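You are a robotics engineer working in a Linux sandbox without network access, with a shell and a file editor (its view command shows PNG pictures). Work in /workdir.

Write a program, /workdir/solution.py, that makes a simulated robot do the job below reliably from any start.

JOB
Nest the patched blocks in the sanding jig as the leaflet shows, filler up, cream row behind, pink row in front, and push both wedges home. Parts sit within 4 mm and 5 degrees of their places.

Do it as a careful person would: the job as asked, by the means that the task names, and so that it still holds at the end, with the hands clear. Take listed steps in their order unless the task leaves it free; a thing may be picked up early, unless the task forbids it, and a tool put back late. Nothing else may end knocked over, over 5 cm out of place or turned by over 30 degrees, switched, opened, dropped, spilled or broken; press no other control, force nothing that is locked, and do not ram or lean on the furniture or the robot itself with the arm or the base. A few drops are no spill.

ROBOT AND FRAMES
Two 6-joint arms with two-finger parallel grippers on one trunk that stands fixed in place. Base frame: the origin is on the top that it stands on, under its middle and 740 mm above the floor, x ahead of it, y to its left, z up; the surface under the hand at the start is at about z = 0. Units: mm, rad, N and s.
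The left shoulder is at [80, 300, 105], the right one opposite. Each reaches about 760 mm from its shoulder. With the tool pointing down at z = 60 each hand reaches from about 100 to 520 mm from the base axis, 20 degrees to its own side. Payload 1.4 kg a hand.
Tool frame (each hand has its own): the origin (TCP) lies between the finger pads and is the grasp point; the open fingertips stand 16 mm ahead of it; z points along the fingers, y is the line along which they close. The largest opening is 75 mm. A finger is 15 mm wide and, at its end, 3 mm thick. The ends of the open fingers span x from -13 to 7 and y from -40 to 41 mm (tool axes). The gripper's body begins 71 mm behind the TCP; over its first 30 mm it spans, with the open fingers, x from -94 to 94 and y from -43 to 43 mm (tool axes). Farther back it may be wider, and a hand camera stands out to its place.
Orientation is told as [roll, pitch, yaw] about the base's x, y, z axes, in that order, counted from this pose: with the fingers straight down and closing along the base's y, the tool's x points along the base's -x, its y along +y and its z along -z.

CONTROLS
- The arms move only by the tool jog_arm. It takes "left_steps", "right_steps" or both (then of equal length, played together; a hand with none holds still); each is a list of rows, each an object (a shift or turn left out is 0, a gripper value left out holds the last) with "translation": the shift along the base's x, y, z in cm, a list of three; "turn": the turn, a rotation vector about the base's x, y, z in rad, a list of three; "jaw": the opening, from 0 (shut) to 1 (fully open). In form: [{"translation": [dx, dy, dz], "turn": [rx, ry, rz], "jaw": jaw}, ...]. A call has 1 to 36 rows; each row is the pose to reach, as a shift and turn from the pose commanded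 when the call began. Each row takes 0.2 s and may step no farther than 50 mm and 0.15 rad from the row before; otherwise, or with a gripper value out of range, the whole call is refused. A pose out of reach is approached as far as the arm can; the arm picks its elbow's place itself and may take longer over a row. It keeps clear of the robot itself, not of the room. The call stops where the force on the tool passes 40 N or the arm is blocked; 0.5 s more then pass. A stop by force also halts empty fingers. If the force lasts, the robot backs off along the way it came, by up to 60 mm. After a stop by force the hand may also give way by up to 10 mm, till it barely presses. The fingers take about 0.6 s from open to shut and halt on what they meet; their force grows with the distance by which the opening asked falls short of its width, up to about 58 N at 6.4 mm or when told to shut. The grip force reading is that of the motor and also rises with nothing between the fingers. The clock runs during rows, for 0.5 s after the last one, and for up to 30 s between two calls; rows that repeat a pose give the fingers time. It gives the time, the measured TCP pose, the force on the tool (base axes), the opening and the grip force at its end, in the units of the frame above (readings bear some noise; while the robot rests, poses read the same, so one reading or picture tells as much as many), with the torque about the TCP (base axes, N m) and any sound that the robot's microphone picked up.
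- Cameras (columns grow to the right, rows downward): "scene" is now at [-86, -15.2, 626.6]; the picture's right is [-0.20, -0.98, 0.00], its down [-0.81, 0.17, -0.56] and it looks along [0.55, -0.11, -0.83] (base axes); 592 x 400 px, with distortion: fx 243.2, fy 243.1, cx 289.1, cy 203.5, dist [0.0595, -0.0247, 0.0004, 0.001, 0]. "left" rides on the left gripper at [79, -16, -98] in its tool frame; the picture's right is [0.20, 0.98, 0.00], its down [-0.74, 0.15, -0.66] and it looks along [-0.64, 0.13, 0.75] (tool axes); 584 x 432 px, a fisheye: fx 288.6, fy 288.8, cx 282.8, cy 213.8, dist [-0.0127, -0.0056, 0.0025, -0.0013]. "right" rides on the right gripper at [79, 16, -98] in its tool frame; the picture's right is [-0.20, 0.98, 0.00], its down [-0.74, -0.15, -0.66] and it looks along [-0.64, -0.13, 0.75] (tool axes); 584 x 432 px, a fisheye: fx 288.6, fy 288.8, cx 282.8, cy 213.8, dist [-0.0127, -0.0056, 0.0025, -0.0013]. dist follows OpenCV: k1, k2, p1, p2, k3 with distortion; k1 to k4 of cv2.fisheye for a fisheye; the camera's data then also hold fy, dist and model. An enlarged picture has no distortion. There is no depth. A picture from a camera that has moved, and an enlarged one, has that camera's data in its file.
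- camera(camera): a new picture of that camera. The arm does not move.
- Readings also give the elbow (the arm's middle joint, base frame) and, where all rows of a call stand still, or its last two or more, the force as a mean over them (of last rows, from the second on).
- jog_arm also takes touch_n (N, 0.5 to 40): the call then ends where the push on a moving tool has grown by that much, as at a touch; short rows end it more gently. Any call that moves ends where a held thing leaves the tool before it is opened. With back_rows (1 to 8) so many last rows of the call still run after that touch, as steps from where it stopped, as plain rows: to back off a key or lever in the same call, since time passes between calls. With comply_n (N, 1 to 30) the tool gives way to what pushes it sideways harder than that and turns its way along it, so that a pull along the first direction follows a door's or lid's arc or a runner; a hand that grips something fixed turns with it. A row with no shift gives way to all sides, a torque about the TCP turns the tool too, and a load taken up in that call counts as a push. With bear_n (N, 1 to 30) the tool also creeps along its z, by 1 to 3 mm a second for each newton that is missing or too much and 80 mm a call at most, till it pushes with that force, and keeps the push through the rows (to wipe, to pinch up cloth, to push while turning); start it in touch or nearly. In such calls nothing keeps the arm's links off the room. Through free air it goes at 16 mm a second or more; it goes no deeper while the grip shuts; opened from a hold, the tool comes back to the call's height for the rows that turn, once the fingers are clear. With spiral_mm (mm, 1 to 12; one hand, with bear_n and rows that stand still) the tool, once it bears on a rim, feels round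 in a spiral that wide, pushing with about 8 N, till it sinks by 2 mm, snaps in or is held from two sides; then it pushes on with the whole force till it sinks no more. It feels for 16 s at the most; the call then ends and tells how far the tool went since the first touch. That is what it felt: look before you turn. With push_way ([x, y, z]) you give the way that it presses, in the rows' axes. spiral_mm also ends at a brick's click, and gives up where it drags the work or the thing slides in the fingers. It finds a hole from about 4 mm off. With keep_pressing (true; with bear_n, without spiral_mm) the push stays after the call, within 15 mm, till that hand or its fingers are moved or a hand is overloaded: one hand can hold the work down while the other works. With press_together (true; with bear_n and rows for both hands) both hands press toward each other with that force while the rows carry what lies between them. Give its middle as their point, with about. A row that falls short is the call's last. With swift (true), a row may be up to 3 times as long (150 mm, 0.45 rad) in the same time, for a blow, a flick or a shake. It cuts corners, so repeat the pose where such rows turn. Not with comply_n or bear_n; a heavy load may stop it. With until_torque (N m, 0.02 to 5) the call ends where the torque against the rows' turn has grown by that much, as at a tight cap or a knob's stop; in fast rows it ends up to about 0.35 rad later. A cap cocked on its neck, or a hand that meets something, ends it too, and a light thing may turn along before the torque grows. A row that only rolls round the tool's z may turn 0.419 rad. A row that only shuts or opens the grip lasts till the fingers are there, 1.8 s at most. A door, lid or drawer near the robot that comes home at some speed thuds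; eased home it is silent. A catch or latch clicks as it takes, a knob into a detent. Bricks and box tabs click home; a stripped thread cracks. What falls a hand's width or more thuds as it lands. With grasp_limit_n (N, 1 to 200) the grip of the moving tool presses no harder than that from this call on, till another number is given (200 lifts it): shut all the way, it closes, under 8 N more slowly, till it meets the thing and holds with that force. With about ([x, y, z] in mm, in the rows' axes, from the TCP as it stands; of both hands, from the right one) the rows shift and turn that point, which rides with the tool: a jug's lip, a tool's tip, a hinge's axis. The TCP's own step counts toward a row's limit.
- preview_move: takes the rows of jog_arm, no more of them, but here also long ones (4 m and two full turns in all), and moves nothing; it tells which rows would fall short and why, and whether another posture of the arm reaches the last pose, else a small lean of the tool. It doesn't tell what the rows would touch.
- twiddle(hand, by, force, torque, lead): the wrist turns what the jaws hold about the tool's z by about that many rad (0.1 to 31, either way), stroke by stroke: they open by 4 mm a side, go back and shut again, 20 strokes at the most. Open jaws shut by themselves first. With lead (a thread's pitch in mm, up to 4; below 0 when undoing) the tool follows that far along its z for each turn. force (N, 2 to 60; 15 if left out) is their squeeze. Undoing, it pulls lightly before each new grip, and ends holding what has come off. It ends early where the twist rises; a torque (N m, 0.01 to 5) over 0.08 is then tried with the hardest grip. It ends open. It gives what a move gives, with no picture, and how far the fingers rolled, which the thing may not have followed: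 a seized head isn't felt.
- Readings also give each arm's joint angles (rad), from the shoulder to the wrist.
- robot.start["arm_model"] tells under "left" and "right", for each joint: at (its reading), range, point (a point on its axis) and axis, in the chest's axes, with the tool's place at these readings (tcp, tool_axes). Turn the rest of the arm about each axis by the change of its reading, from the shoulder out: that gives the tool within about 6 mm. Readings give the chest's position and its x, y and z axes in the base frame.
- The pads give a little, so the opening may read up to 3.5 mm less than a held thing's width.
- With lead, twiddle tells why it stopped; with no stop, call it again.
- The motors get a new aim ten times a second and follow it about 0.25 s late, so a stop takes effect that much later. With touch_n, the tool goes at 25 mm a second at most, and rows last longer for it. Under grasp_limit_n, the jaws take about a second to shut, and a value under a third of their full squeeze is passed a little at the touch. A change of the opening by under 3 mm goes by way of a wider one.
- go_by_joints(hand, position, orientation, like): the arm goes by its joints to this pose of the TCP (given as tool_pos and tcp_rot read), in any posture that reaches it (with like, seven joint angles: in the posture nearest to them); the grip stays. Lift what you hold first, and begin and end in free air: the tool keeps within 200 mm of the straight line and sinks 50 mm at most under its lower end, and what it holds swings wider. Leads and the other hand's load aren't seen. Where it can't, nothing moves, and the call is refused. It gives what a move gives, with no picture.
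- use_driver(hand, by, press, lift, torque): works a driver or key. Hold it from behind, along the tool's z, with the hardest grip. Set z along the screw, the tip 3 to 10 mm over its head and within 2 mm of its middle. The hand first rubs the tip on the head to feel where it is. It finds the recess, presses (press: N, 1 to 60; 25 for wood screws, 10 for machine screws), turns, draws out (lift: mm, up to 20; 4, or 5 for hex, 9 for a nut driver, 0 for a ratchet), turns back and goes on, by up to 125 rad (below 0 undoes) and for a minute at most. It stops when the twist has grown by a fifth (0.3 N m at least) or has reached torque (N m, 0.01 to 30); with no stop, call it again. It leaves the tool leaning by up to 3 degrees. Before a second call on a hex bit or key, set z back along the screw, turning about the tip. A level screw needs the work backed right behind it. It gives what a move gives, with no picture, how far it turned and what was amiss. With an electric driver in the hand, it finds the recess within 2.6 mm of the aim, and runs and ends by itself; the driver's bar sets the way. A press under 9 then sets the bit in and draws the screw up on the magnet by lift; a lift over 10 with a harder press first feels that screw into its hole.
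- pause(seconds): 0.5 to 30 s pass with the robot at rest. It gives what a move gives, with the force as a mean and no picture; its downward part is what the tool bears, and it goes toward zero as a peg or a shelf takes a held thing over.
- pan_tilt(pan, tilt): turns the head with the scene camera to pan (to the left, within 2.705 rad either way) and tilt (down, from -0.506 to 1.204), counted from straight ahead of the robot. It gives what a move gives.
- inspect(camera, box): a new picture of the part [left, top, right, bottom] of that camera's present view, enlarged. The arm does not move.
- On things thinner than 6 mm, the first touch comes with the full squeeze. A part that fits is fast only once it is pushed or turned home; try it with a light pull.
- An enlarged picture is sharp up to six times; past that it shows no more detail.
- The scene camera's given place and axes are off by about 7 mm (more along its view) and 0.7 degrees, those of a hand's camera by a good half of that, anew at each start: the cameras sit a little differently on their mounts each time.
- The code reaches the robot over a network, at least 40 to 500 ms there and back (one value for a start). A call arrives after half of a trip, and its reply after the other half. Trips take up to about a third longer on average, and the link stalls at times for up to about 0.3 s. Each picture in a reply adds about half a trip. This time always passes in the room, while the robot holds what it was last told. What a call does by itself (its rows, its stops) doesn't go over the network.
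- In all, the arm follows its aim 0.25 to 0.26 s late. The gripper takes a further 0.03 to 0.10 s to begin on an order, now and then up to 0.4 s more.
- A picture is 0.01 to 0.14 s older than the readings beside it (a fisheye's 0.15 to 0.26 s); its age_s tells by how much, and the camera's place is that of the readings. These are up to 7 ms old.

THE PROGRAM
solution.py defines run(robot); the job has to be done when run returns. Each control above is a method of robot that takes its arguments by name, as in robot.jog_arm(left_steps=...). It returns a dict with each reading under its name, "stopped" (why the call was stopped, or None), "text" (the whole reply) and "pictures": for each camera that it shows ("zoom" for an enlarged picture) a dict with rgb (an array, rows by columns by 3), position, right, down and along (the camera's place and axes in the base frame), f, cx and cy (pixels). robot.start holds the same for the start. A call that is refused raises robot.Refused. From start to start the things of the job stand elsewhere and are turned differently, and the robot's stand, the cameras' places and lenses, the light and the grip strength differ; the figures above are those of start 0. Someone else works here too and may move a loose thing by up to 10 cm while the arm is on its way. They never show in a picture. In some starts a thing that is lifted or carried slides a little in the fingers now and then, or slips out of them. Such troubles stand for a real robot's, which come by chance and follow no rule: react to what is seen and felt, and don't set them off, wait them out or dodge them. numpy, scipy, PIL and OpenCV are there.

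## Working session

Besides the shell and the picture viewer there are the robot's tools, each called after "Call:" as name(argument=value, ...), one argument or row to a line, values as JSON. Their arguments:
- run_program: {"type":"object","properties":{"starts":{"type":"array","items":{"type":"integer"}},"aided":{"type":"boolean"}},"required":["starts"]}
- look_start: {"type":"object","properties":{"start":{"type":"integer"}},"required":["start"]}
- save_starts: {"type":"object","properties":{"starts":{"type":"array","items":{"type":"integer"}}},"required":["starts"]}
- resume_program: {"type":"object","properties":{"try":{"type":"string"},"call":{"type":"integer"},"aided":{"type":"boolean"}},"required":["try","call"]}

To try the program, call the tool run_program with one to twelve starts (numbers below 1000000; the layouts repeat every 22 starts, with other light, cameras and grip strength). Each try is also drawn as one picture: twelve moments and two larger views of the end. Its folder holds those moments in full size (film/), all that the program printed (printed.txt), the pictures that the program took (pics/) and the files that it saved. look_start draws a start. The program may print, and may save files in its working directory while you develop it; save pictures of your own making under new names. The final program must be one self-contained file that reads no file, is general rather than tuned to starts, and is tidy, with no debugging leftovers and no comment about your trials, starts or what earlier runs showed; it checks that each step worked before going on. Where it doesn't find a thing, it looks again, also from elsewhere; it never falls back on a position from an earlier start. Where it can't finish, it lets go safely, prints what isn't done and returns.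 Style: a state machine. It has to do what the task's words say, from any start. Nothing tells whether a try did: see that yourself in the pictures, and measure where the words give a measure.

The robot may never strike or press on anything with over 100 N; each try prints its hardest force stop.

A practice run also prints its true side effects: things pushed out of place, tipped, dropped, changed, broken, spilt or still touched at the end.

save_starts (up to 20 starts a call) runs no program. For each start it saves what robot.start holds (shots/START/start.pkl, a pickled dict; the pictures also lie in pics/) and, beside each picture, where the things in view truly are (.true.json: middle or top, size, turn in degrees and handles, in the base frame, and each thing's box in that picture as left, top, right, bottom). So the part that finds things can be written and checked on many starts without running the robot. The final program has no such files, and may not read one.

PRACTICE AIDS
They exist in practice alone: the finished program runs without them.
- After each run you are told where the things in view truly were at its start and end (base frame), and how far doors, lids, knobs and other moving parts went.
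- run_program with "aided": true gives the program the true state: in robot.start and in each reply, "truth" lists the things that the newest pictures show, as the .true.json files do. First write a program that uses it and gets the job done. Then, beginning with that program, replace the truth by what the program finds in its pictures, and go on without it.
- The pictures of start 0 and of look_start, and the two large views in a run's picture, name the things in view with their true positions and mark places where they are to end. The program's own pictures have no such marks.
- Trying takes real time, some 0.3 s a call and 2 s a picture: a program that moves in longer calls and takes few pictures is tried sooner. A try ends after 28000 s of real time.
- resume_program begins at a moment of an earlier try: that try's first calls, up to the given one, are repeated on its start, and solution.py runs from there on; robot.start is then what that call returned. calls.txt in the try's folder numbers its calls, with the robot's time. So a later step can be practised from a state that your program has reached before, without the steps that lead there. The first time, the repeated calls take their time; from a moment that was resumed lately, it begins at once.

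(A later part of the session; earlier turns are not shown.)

View /workdir/v/b.png

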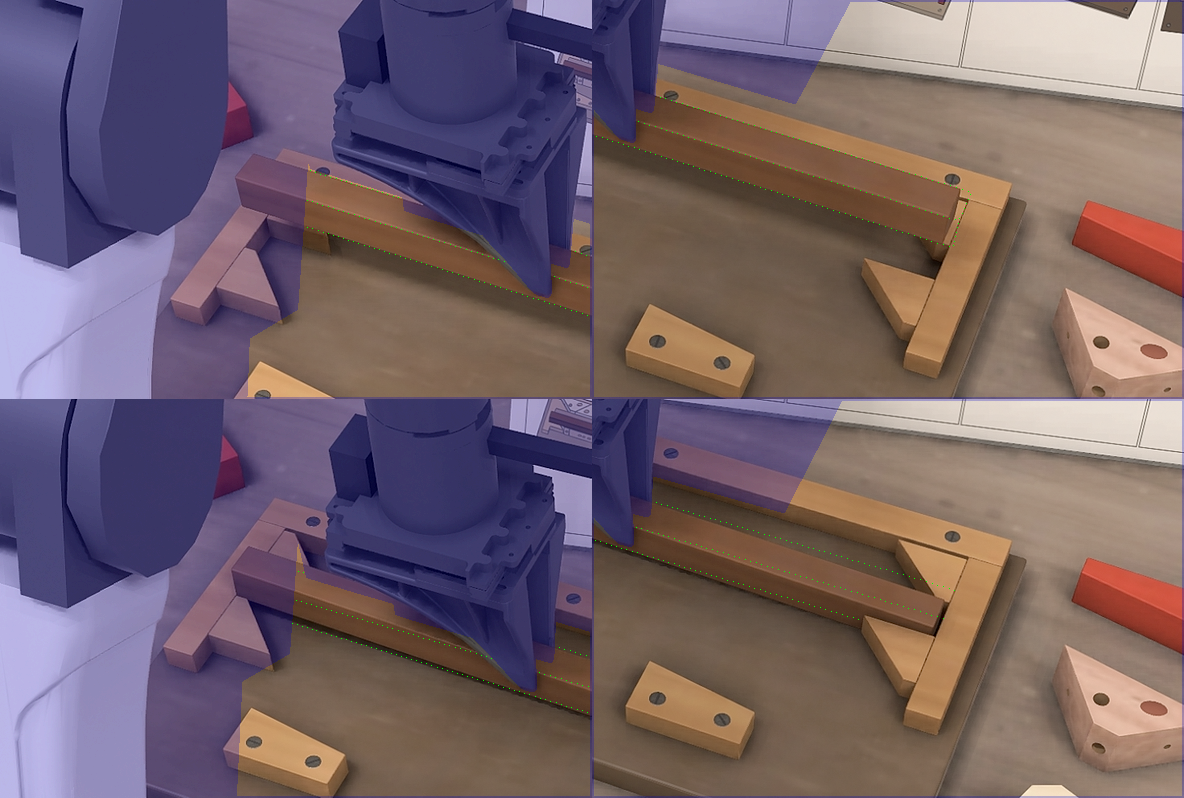

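View /workdir/v/a.png

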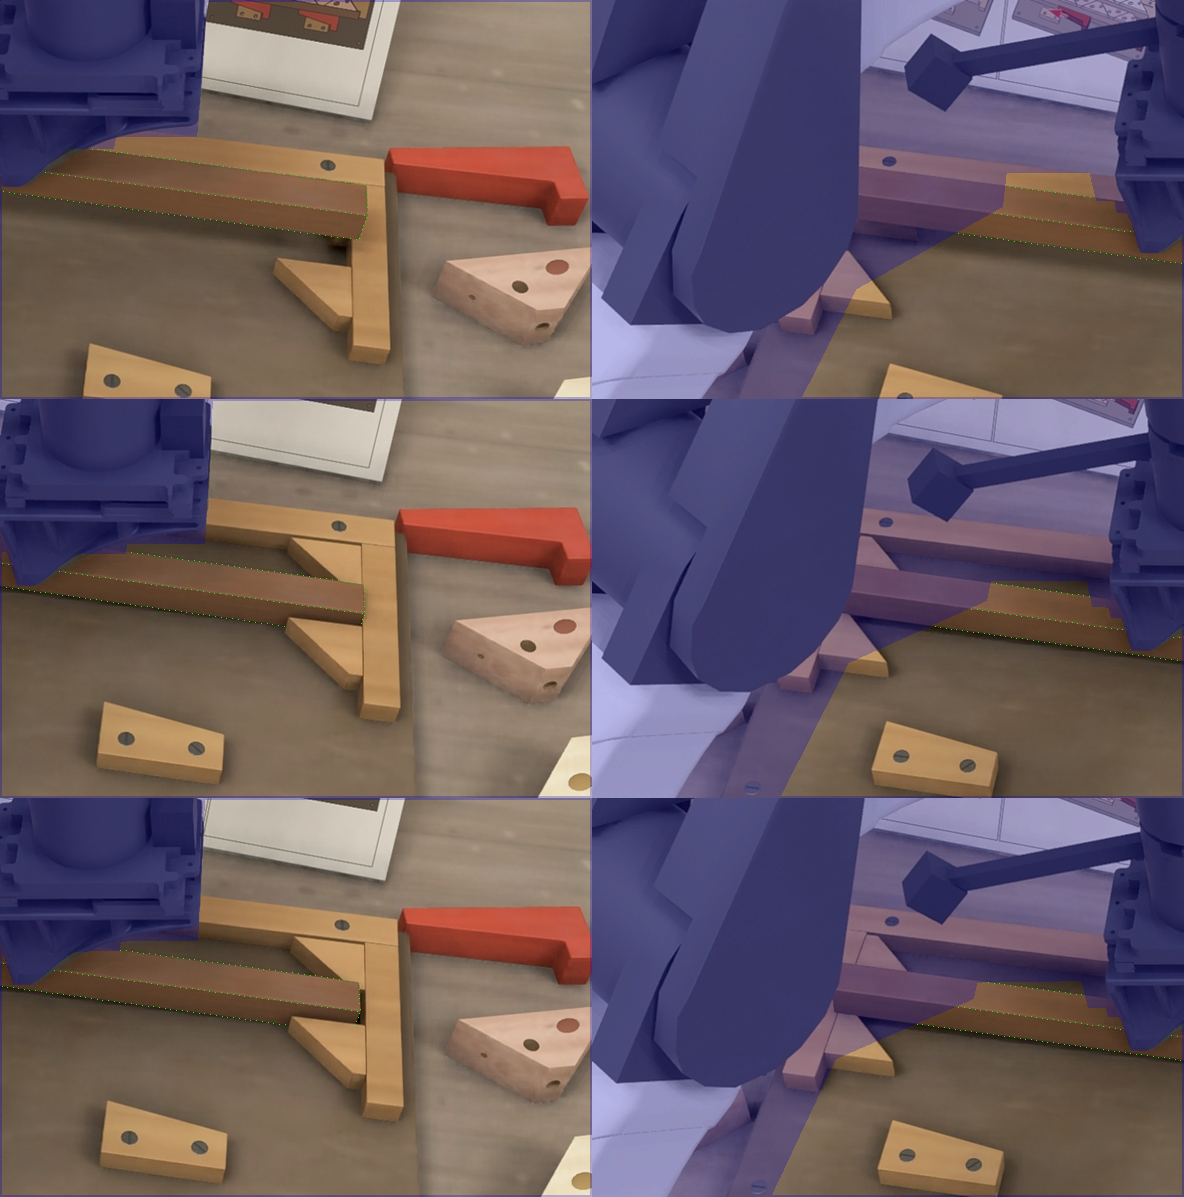

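```bash
cd /workdir && grep -E "PLAN|TROUB|locate|track" runs/016_start15/trace.txt | awk '/PLAN/{n++} n>=1' | grep -vE "^\[[0-9]+\] track .* (0\.9[0-9]|1\.00) " | sed 's/exp .*//' | head -44 | cut -c1-175
```

```text
[30] PLAN None approach left pink [-247.3   373.9   118.18] [-420.  175.    0.] 51.80 [  0.35 575.52  30.49   0.93   0.    -0.79] [  0.61 335.31  30.49  -1.4   -0.    -0.79]
[34] locate left 0.21 161.10 [-9.36 12.07  8.44  0.41  0.6   0.06] 
[34] track pink [-248.02  372.76  119.97] [-1.31 -0.29  1.79] 0.29 117.97
[34] TROUBLE the pink block is not where it was
[46] PLAN None approach left pink [-247.3   373.9   118.17] [-420.  175.    0.] 51.80 [  0.35 575.51  30.49   0.93   0.    -0.79] [  0.61 335.31  30.49  -1.4   -0.    -0.79]
[48] locate left 0.20 158.32 [-9.15 12.85  7.06  0.35  0.9   0.06] 
[48] track pink [-245.92  368.79  120.51] [-2.62 -4.59  2.34] 0.28 118.71
[48] TROUBLE the pink block is not where it was
[60] PLAN None approach left pink [-247.29  373.89  118.17] [-420.  175.    0.] 51.80 [  0.35 575.51  30.49   0.93   0.    -0.79] [  0.61 335.31  30.49  -1.4   -0.    -0.79]
[62] locate left 0.22 159.31 [-9.6  12.44  7.45  0.38  0.86  0.05] 
[62] track pink [-248.12  372.74  120.18] [-1.4  -0.23  2.  ] 0.30 118.13
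[62] TROUBLE the pink block is not where it was
[74] PLAN None slide left pink [-247.3   373.91  118.16] [  0.32 604.68  30.29   1.61  -0.52  -0.  ] [  0.39 507.21  30.29   1.54  -0.52  -0.  ] [-304.38  299.99  171.83]
[76] locate left 0.24 205.30 [-19.09  13.41  -0.98   1.53   0.26   0.32] 
[76] track pink [-237.24  371.15  119.16] [ 5.18 -9.05  1.  ] 0.37 64.50
[76] TROUBLE the pink block is not where it was
[87] PLAN None slide left pink [-247.3   373.9   118.17] [  0.33 609.91  28.81  -1.54   0.52  -0.  ] [  0.41 513.16  28.81  -1.62   0.52  -0.  ] [-304.37  299.97  171.84]
[89] locate left 0.32 200.69 [ 0.04  2.65  7.17  0.63 -0.76 -0.39] 
[89] track pink [-246.76  358.99  119.07] [-10.14 -10.94   0.9 ] 0.40 130.57
[89] TROUBLE the pink block is not where it was
[101] PLAN None slide left pink [-247.3   373.9   118.17] [  0.33 604.38  35.34   1.6   -0.79   0.  ] [  0.4  507.44  35.34   1.53  -0.79  -0.  ] [-304.36  299.96  171.84]
[103] locate left 0.26 170.29 [-11.29  15.05   7.82   1.65  -0.39  -0.36] 
[103] track pink [-246.69  375.7   118.22] [1.71 0.84 0.05] 0.08 104.49
[103] TROUBLE the pink block is not where it was
[114] PLAN None slide left pink [-247.3   373.9   118.17] [  0.33 606.47  33.24  -1.54   0.79   0.  ] [  0.41 509.73  33.24  -1.62   0.79  -0.  ] [-304.37  299.97  171.84]
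[116] locate left 0.57 102.80 [ 6.77 11.94 16.08  1.45 -1.6  -0.07] 
[116] track pink [-237.71  372.42  119.78] [ 5.76 -7.82  1.61] 0.67 130.60
[118] locate left 0.62 108.73 [ 0.88  4.1   1.64  0.22 -0.2   0.16] 
[118] track pink [-236.24  373.95  119.47] [ 2.11  0.05 -0.31] 0.66 144.70
[131] PLAN None slide left pink [-135.32  311.96   94.71] [  0.09 609.15  30.29   1.62  -0.52   0.  ] [  0.15 508.78  30.29   1.56  -0.52   0.  ] [-197.25  246.29  159.57]
[134] locate left 0.50 348.11 [-4.28  9.5   1.59  0.34 -1.21 -0.12] 
[134] track pink [-133.59  310.83   95.14] [ 0.43 -2.02  0.43] 0.82 94.45
[136] locate left 0.67 301.90 [-2.21  3.69  3.85 -0.26 -1.28 -0.23] 
[136] track pink [-136.43  312.76   95.28] [-0.65  3.37  0.14] 0.76 82.83
[149] PLAN None slide left cream [-62.96 265.69  98.79] [ -0.05 619.22  30.29   1.62  -0.52   0.  ] [  0.06 534.48  30.29   1.51  -0.52  -0.  ] [-160.74  246.55  111.61]
[151] locate left 0.56 417.74 [-4.75 -0.12  2.09 -0.27 -0.67 -0.08] 
[151] track cream [-62.33 265.36  99.07] [ 0.21 -0.68  0.28] 0.81 76.04
[153] locate left 0.57 409.05 [-5.22 -0.06 -0.17 -0.68 -0.93 -0.17] 
[153] track cream [-62.79 265.53  99.37] [-0.2   0.45  0.3 ] 0.85 66.70
[166] PLAN None approach left pink [-217.39  256.61   95.62] [-420.  175.   90.] 51.80 [  0.2  489.22  31.98   0.69   0.    -0.26] [  0.58 332.64  31.98   0.21   0.    -0.26]
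[168] locate left 0.37 497.49 [ 0.05  2.56  4.66  0.14 -2.21 -0.12] 
[168] track pink [-219.09  249.61   94.67] [-6.14 -3.75 -0.95] 0.68 79.30
[175] locate left 0.36 510.79 [ 5.22  8.92  5.85  0.91 -1.28  0.42] 
[180] locate left 0.34 485.73 [ 4.96  8.91  5.74  1.15 -0.94  0.32] 
```

```bash
cd /workdir && grep -E "PLAN|TROUB|locate|track bar|send" runs/016_start12/trace.txt | awk '/doesn.t go in/{n++} n>=1' | sed 's/exp .*//' | head -60 | tail -42 | cut -c1-175
```

```text
[124] send left 2 None {} None [-4.93  3.49 -0.12  1.43  0.14  0.9 ] [-0.7, 0.4, -0.4] 50.30
[125] locate left 0.97 491.38 [ 0.12 -0.16 -0.47 -0.07 -0.05 -0.05] 
[125] track bar [ -3.58 492.97 150.74] [ 0.07 -0.05 -0.03] 0.92 105.47
[126] send left 2 None {} None [-5.01  3.48 -0.23  1.44  0.12  1.04] [0.3, -0.5, -0.7] 50.30
[126] TROUBLE the hand doesn't get over the bar
[127] send left 3 56.30 {} None [-3.94  3.74 -0.13  1.41  0.07  1.32] [3.1, 1.8, 0.6] 56.40
[128] send left 7 None {} None [-2.28  4.1   2.41  1.46 -0.47  0.5 ] [-3.2, -3.3, -1.0] 56.40
[129] send left 27 50 {} None [-4.59  4.84  0.67 -1.46  0.64  0.27] [-1.7, 1.9, 0.0] 50.60
[136] track bar [-282.25   16.73   89.66] [0.03 0.03 0.02] 1.00 661.99
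[136] track bar [ -4.12 493.1  151.01] [-0.54  0.12  0.27] 1.00 265.39
[136] PLAN middle bar approach left bar [-282.25   16.73   89.66] [-47.5   0.   90. ] 36 [ -0.99 259.89  24.99  -0.57   0.    -0.44] [ -0.54 442.36  42.99  -1.01   0.    -0.44
[137] send left 36 50 {} None [-4.73  4.86  2.1   0.79 -1.37  1.1 ] [0.9, 0.5, 1.5] 50.60
[138] send left 3 50 {} None [-3.76  5.03  1.98  0.79 -1.37  1.21] [-0.1, 0.7, 0.5] 50.60
[139] locate left 0.93 593.60 [ 0.38  0.14  0.15 -0.19 -0.19  0.12] 
[139] track bar [-282.39   17.24   89.67] [-0.15  0.5   0.01] 0.92 131.57
[140] send left 2 None {} None [-4.42  5.56  1.14  0.81 -1.45  1.26] [1.4, -0.9, 0.4] 50.60
[141] locate left 0.96 573.66 [ 0.66  0.41 -0.25 -0.17 -0.11  0.17] 
[141] track bar [-282.4    17.32   89.69] [-0.01  0.08  0.02] 0.93 136.28
[142] send left 2 None {} None [-4.12  5.68  0.71  0.79 -1.41  1.3 ] [1.6, -0.6, 0.4] 50.60
[143] locate left 0.96 573.17 [ 0.66  0.37 -0.17 -0.14 -0.09  0.15] 
[143] track bar [-282.34   17.21   89.7 ] [ 0.06 -0.11  0.  ] 0.92 136.22
[144] send left 2 None {} None [-4.06  5.83  0.71  0.78 -1.4   1.28] [1.2, -0.9, 0.5] 50.60
[144] TROUBLE the hand doesn't get over the bar
[145] send left 3 56.60 {} None [-3.74  4.63  0.41  0.79 -1.51  1.1 ] [1.3, -1.2, 0.5] 56.40
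[146] send left 7 None {} None [-4.11  3.8   0.38  0.57 -1.34  0.61] [0.6, 0.7, -2.2] 56.40
[147] send left 35 50 {} None [-3.54  4.89  1.48 -1.31  0.98  0.07] [0.7, -1.7, -2.4] 50.20
[154] track bar [-282.25   16.75   89.66] [ 0.1  -0.46 -0.04] 1.00 661.99
[154] track bar [ -4.17 493.12 151.01] [-0.05  0.02  0.  ] 1.00 265.39
[154] PLAN middle bar approach left bar [ -4.17 493.12 151.01] [-47.5   0.   90. ] 36 [  0.63 468.76  24.78  -1.12   0.    -0.17] [ -0.48 426.08  42.78  -1.07   0.    -0.17]
[155] send left 31 50 {} None [-3.73  3.74  2.02  1.77 -0.06  0.71] [-3.2, -3.5, -1.6] 50.20
[156] locate left 0.97 470.99 [-0.85  1.08  0.33 -0.07 -0.13  0.05] 
[156] track bar [ -4.28 492.92 150.98] [-0.11 -0.21 -0.04] 0.90 96.03
[157] send left 2 None {} None [-3.95  3.82  1.65  1.64 -0.17  0.55] [-1.8, -1.8, -0.4] 50.20
[158] locate left 0.97 470.06 [-0.97  1.49  0.26 -0.05 -0.09  0.2 ] 
[158] track bar [ -4.26 492.95 150.98] [0.02 0.03 0.01] 0.87 98.58
[159] send left 2 None {} None [-4.12  4.36  1.63  1.66 -0.15  0.69] [-1.9, -1.6, -0.4] 50.20
[160] locate left 0.97 470.09 [-0.85  1.25  0.23 -0.04 -0.09  0.18] 
[160] track bar [ -4.28 492.93 150.98] [-0.01 -0.02 -0.  ] 0.87 98.59
[161] send left 2 None {} None [-4.74  4.13  0.04  1.56  0.02  0.66] [2.2, 0.9, 0.2] 50.20
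[161] TROUBLE the hand doesn't get over the bar
[162] send left 3 56.20 {} None [-4.31  3.41 -0.96  1.51 -0.08  0.95] [4.5, 1.8, 0.3] 56.40
[163] send left 7 None {} None [-2.01  4.39 -0.21  1.4  -0.25  0.32] [2.3, 1.3, -0.1] 56.40
```

```bash
cd /workdir && wc -l src/*.py && cat src/a_geom.py src/b_model.py
```

```text
   251 src/a_geom.py
   177 src/b_model.py
   229 src/c_view.py
   136 src/d_find.py
   251 src/e_arm.py
   297 src/f_scene.py
   516 src/g_plan.py
   352 src/h_job.py
    11 src/z_collect.py
    20 src/z_probe.py
  2240 total
from contextlib import suppress
from functools import cache, cached_property
from itertools import product

import cv2
import numpy as np
from scipy.optimize import linear_sum_assignment
from scipy.spatial import ConvexHull
from scipy.spatial.transform import Rotation

DEG = np.pi / 180


# ---------------------------------------------------------------- poses (4 x 4, mm)

def shift(x=0.0, y=0.0, z=0.0):
    pose = np.eye(4)
    pose[:3, 3] = x, y, z
    return pose


def turn(x=0.0, y=0.0, z=0.0):
    """The turn by the rotation vector (x, y, z)."""
    pose = np.eye(4)
    pose[:3, :3] = cv2.Rodrigues(np.array([x, y, z], float))[0]
    return pose


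def planar(x, y, yaw, z=0.0):
    return shift(x, y, z) @ turn(z=yaw)


def inverse(pose):
    back = np.eye(4)
    back[:3, :3] = pose[:3, :3].T
    back[:3, 3] = -pose[:3, :3].T @ pose[:3, 3]
    return back


def apply(pose, points):
    return np.asarray(points, float) @ pose[:3, :3].T + pose[:3, 3]


def swept(poses, points):
    """The points at each of many poses, all in one list."""
    poses = np.asarray(poses)
    return (points @ poses[:, :3, :3].transpose(0, 2, 1) + poses[:, None, :3, 3]).reshape(-1, 3)


def nudged(pose, step):
    """The pose shifted by step[:3] and turned about its own origin by step[3:] (outer axes)."""
    new = turn(*step[3:]) @ pose
    new[:3, 3] = pose[:3, 3] + step[:3]
    return new


def step_between(old, new):
    """The step that nudges old to new."""
    rotvec = Rotation.from_matrix(new[:3, :3] @ old[:3, :3].T).as_rotvec()
    return np.r_[new[:3, 3] - old[:3, 3], rotvec]


def apart(a, b):
    """The distance and the angle between two poses."""
    step = step_between(a, b)
    return np.linalg.norm(step[:3]), np.linalg.norm(step[3:])


def lever(offset):
    """Takes a body's step at one point to its step at a point that far off."""
    matrix = np.eye(6)
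    matrix[:3, 3:] = np.cross(np.eye(3), offset).T
    return matrix


def line(a, b, pitch):
    """Poses from a (left out) to b, at most pitch mm apart; a turn counts at 300 mm a radian."""
    step = step_between(a, b)
    count = int(max(np.linalg.norm(step[:3]), 300 * np.linalg.norm(step[3:])) / pitch) + 1
    return [nudged(a, step * (k + 1) / count) for k in range(count)]


def raised(pose, height):
    return shift(z=height) @ pose


def yaw_of(pose):
    return np.arctan2(pose[1, 0], pose[0, 0])


def levelled(pose, z):
    return planar(pose[0, 3], pose[1, 3], yaw_of(pose), z)


def at_most(vector, length):
    return vector * min(1.0, length / max(np.linalg.norm(vector), 1e-9))


def spread(mm_xy, mm_z, deg_tilt, deg_yaw):
    """A covariance of pose steps."""
    return np.diag(np.square([mm_xy, mm_xy, mm_z, deg_tilt * DEG, deg_tilt * DEG, deg_yaw * DEG]) + 1e-12)


def draws(covariance, count):
    """Trial steps that cover a covariance, the first of them being none."""
    unit = np.random.default_rng(0).normal(size=(count, 6))
    unit[0] = 0
    return unit @ np.linalg.cholesky(covariance).T


def lattice(*axes):
    """All combinations of the values on the axes, one to a row."""
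    return np.stack(np.meshgrid(*axes, indexing="ij"), -1).reshape(-1, len(axes)).astype(float)


# ---------------------------------------------------------------- shapes

def box(x0, x1, y0, y1):
    return [(x0, y0), (x1, y0), (x1, y1), (x0, y1)]


def prism(outline, z0, z1):
    return np.array([[(x, y, z) for x, y in outline] for z in (z0, z1)], float)


class Shape:
    """Convex solids, each a lower and an upper ring of corners, with samples along their edges.

    Plain solids have no samples. Ovals (x, y, z, long radius, short radius, yaw) are marks on top.
    """

    def __init__(self, solids, plain=(), ovals=(), pitch=2.5):
        self.solids, self.pitch = list(solids) + list(plain), pitch
        self.faces = [np.unique(ConvexHull(s.reshape(-1, 3)).equations.round(6), axis=0)
                      for s in self.solids]
        self.corners = np.concatenate([s.reshape(-1, 3) for s in self.solids])
        self.low, self.high = self.corners.min(0), self.corners.max(0)
        self.height = self.high[2]
        self.radius = np.linalg.norm(self.corners, axis=1).max()
        rows = []
        for k, solid in enumerate(solids):
            own = np.concatenate(list(self._edges(solid, pitch)))
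            for faces in self.faces[:k] + self.faces[k + 1:len(solids)]:
                own = own[(own[:, :3] @ faces[:, :3].T + faces[:, 3]).max(1) > 0.7]
            rows.append(own)
        self.rim = np.concatenate(rows)[:, :3]
        for x, y, z, a, b, yaw in ovals:
            t = np.linspace(0, 2 * np.pi, int(2 * (a + b)), endpoint=False)[:, None]
            c, s, one = np.cos(t), np.sin(t), np.ones_like(t)
            rows.append(np.hstack([apply(planar(x, y, yaw, z), np.hstack([a * c, b * s, 0 * t])),
                                   apply(turn(z=yaw), np.hstack([-a * s, b * c, 0 * t])),
                                   one * [0, 0, 1, 0, 0, 1, 0.6]]))
        self.ovals = ovals
        rows = np.concatenate(rows)
        self.points = rows[:, :3]
        self.tangents = rows[:, 3:6] / np.linalg.norm(rows[:, 3:6], axis=1, keepdims=True)
        self.sides = rows[:, 6:12].reshape(-1, 2, 3)
        self.weights = rows[:, 12]

    @staticmethod
    def _edges(solid, pitch):
        low, high = solid
        count, middle = len(low), solid.mean((0, 1))

        def normal(a, b, on_face):
            n = np.cross(a, b)
            return n / np.linalg.norm(n) * np.sign(n @ (on_face - middle))

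        walls = [normal(high[(i + 1) % count] - low[i], high[i] - low[(i + 1) % count],
                        solid[:, [i, (i + 1) % count]].mean((0, 1))) for i in range(count)]
        foot, top = (normal(r[2] - r[0], r[3] - r[1], r.mean(0)) for r in solid)
        for i in range(count):
            j = (i + 1) % count
            for a, b, n1, n2, weight in ((high[i], high[j], top, walls[i], 1.0),
                                         (low[i], high[i], walls[i - 1], walls[i], 0.7),
                                         (low[i], low[j], foot, walls[i], 0.3)):
                n = max(1, int(np.linalg.norm(b - a) / pitch))
                at = a + (b - a) * ((np.arange(n) + 0.5) / n)[:, None]
                yield np.hstack([at, np.tile(np.r_[b - a, n1, n2, weight], (n, 1))])

    @cached_property
    def skin(self):
        """Points all over the solids' faces."""
        points = []
        for low, high in self.solids:
            lengths = np.linalg.norm([low[1] - low[0], low[3] - low[0], high[0] - low[0]], axis=1)
            shares = lattice(*[np.linspace(0, 1, int(length / max(self.pitch, 6)) + 2) for length in lengths])
            a, b, c = shares[(shares % 1 == 0).any(1)].T[..., None]
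            ring = (1 - c[:, None]) * low + c[:, None] * high
            near, far = (1 - a) * ring[:, 0] + a * ring[:, 1], (1 - a) * ring[:, 3] + a * ring[:, 2]
            points.append((1 - b) * near + b * far)
        return np.concatenate(points)

    @cached_property
    def foot(self):
        """Some points along the outline, a little above what the shape stands on."""
        return self.rim[self.rim[:, 2] < self.low[2] + 0.1][::3] + [0, 0, 4]

    @cached_property
    def inside(self):
        """Points that fill the shape's section at half its height."""
        points = lattice(*[np.arange(self.low[k] + 1, self.high[k], 3) for k in (0, 1)], [self.height / 2])
        return points[self.gap(points) < 0]

    def gap(self, points):
        """A lower bound of each point's distance from the shape; below 0 inside it."""
        return np.min([(points @ f[:, :3].T + f[:, 3]).max(-1) for f in self.faces], axis=0)

    def hides(self, eye, points):
        """Which points lie behind the shape as seen from the eye (all in the shape's frame)."""
        hidden = np.zeros(len(points), bool)
        for faces in self.faces:
            start = faces[:, :3] @ eye + faces[:, 3] + 0.2
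            drop = start - (points @ faces[:, :3].T + faces[:, 3] + 0.2)
            cross = start / np.where(np.abs(drop) < 1e-9, 1e-9, drop)
            enter = np.where(drop > -1e-9, cross, 0).max(1)
            leave = np.where(drop <= -1e-9, cross, 1).min(1)
            hidden |= np.maximum(enter, 0) < np.minimum(leave, 1)
        return hidden


class Thing:
    def __init__(self, kind, shape, pose):
        self.kind, self.shape, self.pose = kind, shape, pose

    def at(self, pose):
        return Thing(self.kind, self.shape, pose)

    def skin(self):
        return apply(self.pose, self.shape.skin)

    def gap(self, points):
        return self.shape.gap(apply(inverse(self.pose), points))

    def least_gap(self, points, limit):
        """The least distance of the points from the thing, if it is under the limit."""
        local = apply(inverse(self.pose), points)
        near = local[((local > self.shape.low - limit) & (local < self.shape.high + limit)).all(1)]
        return min(limit, self.shape.gap(near).min()) if len(near) else limit


def clearance(points, things, limit):
    """The least distance of the points from all the things, up to the limit."""
    points = points[np.argsort(points[:, 2])]
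    low, high, least = points.min(0) - limit, points.max(0) + limit, limit
    for thing in things:
        corners = apply(thing.pose, thing.shape.corners)
        if (corners.max(0) > low).all() and (corners.min(0) < high).all():
            below = np.searchsorted(points[:, 2], corners[:, 2].max() + limit)
            least = min(least, thing.least_gap(points[:below], limit))
    return least
from a_geom import *


# ---------------------------------------------------------------- the parts and the jig

FOOT = 1.0      # lower edges are eased, so they show this much above what they stand on
BOARD = 18.0    # top of the jig's board
FENCE = 32.0    # top of its fence, rails, teeth and cleats

BLOCK = Shape([prism([(-41.9, -17.9), (41.9, -17.9), (7, 17.9), (-7, 17.9)], FOOT, 31)],
              ovals=[(10.5, 3, 31, 3.9, 3.9, 0), (-13, -7, 31, 6.5, 4.5, 20 * DEG)])
BAR = Shape([prism(box(-171, 171, -10, 10), FOOT, 20)], pitch=3)
WEDGE = Shape([prism([(-50, 19), (-50, 7), (34, -7), (34, 19)], FOOT, 24), prism(box(34, 50, -19, 19), FOOT, 24)])
SHAPES = {"cream": BLOCK, "pink": BLOCK, "bar": BAR, "wedge": WEDGE}
NAMES = {"cream": "cream block", "pink": "pink block", "bar": "bar", "wedge": "wedge"}
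COUNTS = {"cream": 6, "pink": 6, "bar": 2, "wedge": 2}


def jig_shape():
    """The origin lies on the table under the middle of the fence's face; x is back, y is left."""
    outlines = [box(0, 20, -190, 190), box(-107, 0, 172, 190), box(-107, 0, -190, -172)]
    for a, b in ((-2.3, -34), (-58.2, -90.1)):
        outlines += [[(a, 172), (a, 165), (b, 134.2), (b, 172)], [(a, -172), (a, -134.2), (b, -165.1), (b, -172)]]
    for left, right in ((125, 65), (-45, -105)):
        outlines.append([(-158.2, left), (-127.5, left), (-137.5, right), (-158.2, right)])
    screws = [(10.3, y) for y in (-160, 0, 160)] + [(-148, y) for y in (112, 78, -58, -92)]
    return Shape([prism(outline, BOARD + FOOT, FENCE) for outline in outlines],
                 plain=[prism(box(-185, 24, -199, 199), 0, BOARD)],
                 ovals=[(x, y, FENCE, 4, 4, 0) for x, y in screws], pitch=3)


def leaflet_shape():
    """The origin lies in the middle of the card's foot."""
    def slab(depth):
        return np.array([prism(box(0, depth, -210, 210), 0, 0)[0], prism(box(135, 137, -210, 210), 265, 265)[0]])

    return Shape([slab(2)], plain=[slab(195)], pitch=8)


JIG, LEAFLET = jig_shape(), leaflet_shape()


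class Place:
    """Where a part belongs in the jig's frame, where the hand lets go of it, and the way it is then pushed.

    The fingers hold the part aside of its middle, toward the jig's left, to stay off its neighbour.
    """

    def __init__(self, name, kind, x, y, yaw, offset=(0, 0), push=None, aside=0.0):
        self.name, self.kind, self.pose = name, kind, planar(x, y, yaw * DEG, BOARD)
        self.release, self.push, self.aside = shift(*offset) @ self.pose, push, aside * np.sign(yaw)


def row_of(kind, x, order):
    """The blocks are laid from both ends and a little outward, which leaves the last one more room."""
    joints = [k + 1 if k < order[-1] else k - 6 if k > order[-1] else 0 for k in range(6)]
    return [Place(f"{kind} block {k + 1} from the left", kind, x, 124.25 - 49.7 * k, -90 if k % 2 else 90,
                  (0, 0.4 * joints[k]), aside=-3.5 * np.sign(joints[k]) * (abs(joints[k]) > 1)) for k in order]


MIDDLE_BAR = Place("middle bar", "bar", -46, 0, 90, (-1.5, 0))
FRONT_BAR = Place("front bar", "bar", -102, 0, 90, (-11, 0), push=(1, 0))
CREAM_ROW, PINK_ROW = row_of("cream", -18, (0, 1, 5, 4, 3, 2)), row_of("pink", -74, (5, 4, 0, 1, 2, 3))
WEDGES = [Place(f"{name} wedge", "wedge", -131, y, -90, (-9, -70), push=(0, 1))
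          for name, y in (("left", 95), ("right", -75))]
PLACES = [MIDDLE_BAR] + CREAM_ROW + PINK_ROW + [FRONT_BAR] + WEDGES


# ---------------------------------------------------------------- the robot

SIDES = {"left": 1, "right": -1}
UPPER_ARM, FOREARM, CRANK, WRIST = 264.0, np.hypot(245, 60), np.arctan2(60, 245), 74.0
TCP_FROM_WRIST = np.array([44.0, 0.0, 166.25])
JOINT_LOW = np.array([-2.583, -1.536, 0.035, -1.536, 0.035, -2.059])
JOINT_HIGH = np.array([3.019, 2.059, 3.054, 1.536, 3.107, 2.059])
DOWN = np.diag([-1.0, 1.0, -1.0, 1.0])
TIP = 16.0      # the fingertips stand this far ahead of the TCP
WIDEST = 75.0


def arm_base(side):
    return np.array([60.0, 300.0 * side, 0.0])


def arm_frames(side, q):
    """The frames after each of the six joints."""
    waist = shift(*arm_base(side)) @ turn(z=-side * q[0])
    shoulder = waist @ shift(20, 0, 105) @ turn(y=q[1])
    elbow = shoulder @ shift(z=UPPER_ARM) @ turn(y=q[2])
    pitch = elbow @ shift(-60, 0, 245) @ turn(y=q[3] - np.pi)
    yaw = pitch @ shift(z=-WRIST) @ turn(x=side * (q[4] - np.pi / 2))
    return waist, shoulder, elbow, pitch, yaw, yaw @ turn(z=side * q[5])


def joints_for(side, tools):
    """The joint angles for one or many tool poses; not a number where the arm is too short."""
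    tools = np.asarray(tools)
    axes = tools[..., :3, :3] @ DOWN[:3, :3]
    wrist = tools[..., :3, 3] - tools[..., :3, :3] @ TCP_FROM_WRIST - arm_base(side)
    bearing = np.arctan2(wrist[..., 1], wrist[..., 0])
    c, s = np.cos(bearing)[..., None], np.sin(bearing)[..., None]
    ahead, across = c * axes[..., 0, :] + s * axes[..., 1, :], c * axes[..., 1, :] - s * axes[..., 0, :]
    pitch = np.arctan2(ahead[..., 2], axes[..., 2, 2])
    out = np.hypot(wrist[..., 0], wrist[..., 1]) - 20 + WRIST * np.sin(pitch)
    up = wrist[..., 2] - 105 + WRIST * np.cos(pitch)
    cosine = (out ** 2 + up ** 2 - UPPER_ARM ** 2 - FOREARM ** 2) / (2 * UPPER_ARM * FOREARM)
    bend = np.arccos(np.where(np.abs(cosine) <= 1, cosine, np.nan))
    lift = np.arctan2(out, up) - np.arctan2(FOREARM * np.sin(bend), UPPER_ARM + FOREARM * np.cos(bend))
    return np.stack([-side * bearing, lift, bend + CRANK, pitch + np.pi - lift - bend - CRANK,
                     np.pi / 2 - side * np.arcsin(np.clip(across[..., 2], -1, 1)),
                     side * np.arctan2(across[..., 0], across[..., 1])], -1)


def room_in(q):
    """How far (rad) the joints stay from their limits and the elbow from straight; -1 out of reach."""
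    room = np.minimum(np.minimum(q - JOINT_LOW, JOINT_HIGH - q).min(-1), (q[..., 2] - CRANK - 0.2) / 2)
    return np.nan_to_num(room, nan=-1.0)


def polar(side, tool):
    """A tool pose as bearing, radius and height from the arm's base, twist, and two parts of lean."""
    x, y, z = tool[:3, 3] - arm_base(side)
    axes = turn(z=-np.arctan2(y, x)) @ tool @ DOWN
    twist = np.arctan2(axes[1, 0] - axes[0, 1], axes[0, 0] + axes[1, 1])
    return np.r_[np.arctan2(y, x), np.hypot(x, y), z, twist, step_between(np.eye(4), turn(z=-twist) @ axes)[3:5]]


def from_polar(side, places):
    """The tool poses for one or many polar places."""
    bearing, radius, z, twist, *lean = np.asarray(places, float).T
    tools = np.zeros(bearing.shape + (4, 4)) + DOWN
    axes = Rotation.from_rotvec(np.multiply.outer(bearing + twist, [0, 0, 1])) * Rotation.from_rotvec(
        np.transpose([*lean, 0 * z]))
    tools[..., :3, :3] = axes.as_matrix() @ DOWN[:3, :3]
    tools[..., :3, 3] = arm_base(side) + np.transpose([radius * np.cos(bearing), radius * np.sin(bearing), z])
    return tools


def finger_shape(sign):
    sections = [(5.9, -5.05, 0.1, 2.87, 16), (6, -17.5, 0.07, 5.32, 2.05),
                (6.2, -29.8, 0.9, 7.6, -11.5), (6.4, -54.65, 2.56, 18.96, -39.3)]
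    rings = [[(near, sign * outer, z), (near, sign * inner, z), (far, sign * inner, z),
              (0.6 * far + 0.4 * near, sign * outer, z)] for near, far, inner, outer, z in sections]
    carriage = prism(box(-55, 7, sign * 1, sign * 27), -62, -38)
    shape = Shape([np.array([root, end]) for end, root in zip(rings, rings[1:])], plain=[carriage], pitch=2)
    shape.weights = np.where(shape.points[:, 2] > -36, 1.0, 0.0)
    return shape


def boxes(*bounds):
    return Shape([prism(box(*bound[:4]), *bound[4:]) for bound in bounds], pitch=20)


FINGERS = {sign: finger_shape(sign) for sign in (1, -1)}
PALM = boxes((-94, 12, -50, 50, -170, -60))
CAMERA_CASE = boxes((10, 98, -43, 43, -130, -71))
LINKS = [boxes((-38, 48, -38, 38, 0, 135)),
         boxes((-33, 33, -36, 36, -30, 190), (-42, 42, -48, 48, 190, 303)),
         boxes((-95, 35, -44, 44, -38, 100), (-95, -25, -40, 40, 100, 275)),
         boxes((-40, 40, -42, 42, -108, 33))]
MAST = boxes((-66, 66, -66, 66, 0, 55), (-55, 62, -58, 58, 55, 600))     # with the room that the arms leave it
STAND = [Thing("mast", MAST, shift(-60))] + [
    Thing("plinth", boxes((-42, 42, -105, 105, 0, 8)), shift(*arm_base(side))) for side in (1, -1)]
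TABLE = Thing("table", boxes((-1000, 1200, -1200, 1200, -200, 0)), np.eye(4))
WALL = boxes((325, 600, -1000, 1000, 0, 900))       # in the jig's frame


def fingers_of(tool, opening):
    return [Thing("finger", FINGERS[sign], tool @ shift(y=sign * opening / 2)) for sign in (1, -1)]


def hand_of(tool, opening):
    return fingers_of(tool, opening) + [Thing("palm", PALM, tool), Thing("camera", CAMERA_CASE, tool)]


def links_of(side, q):
    return [Thing("link", shape, frame) for shape, frame in zip(LINKS, arm_frames(side, q))]
```

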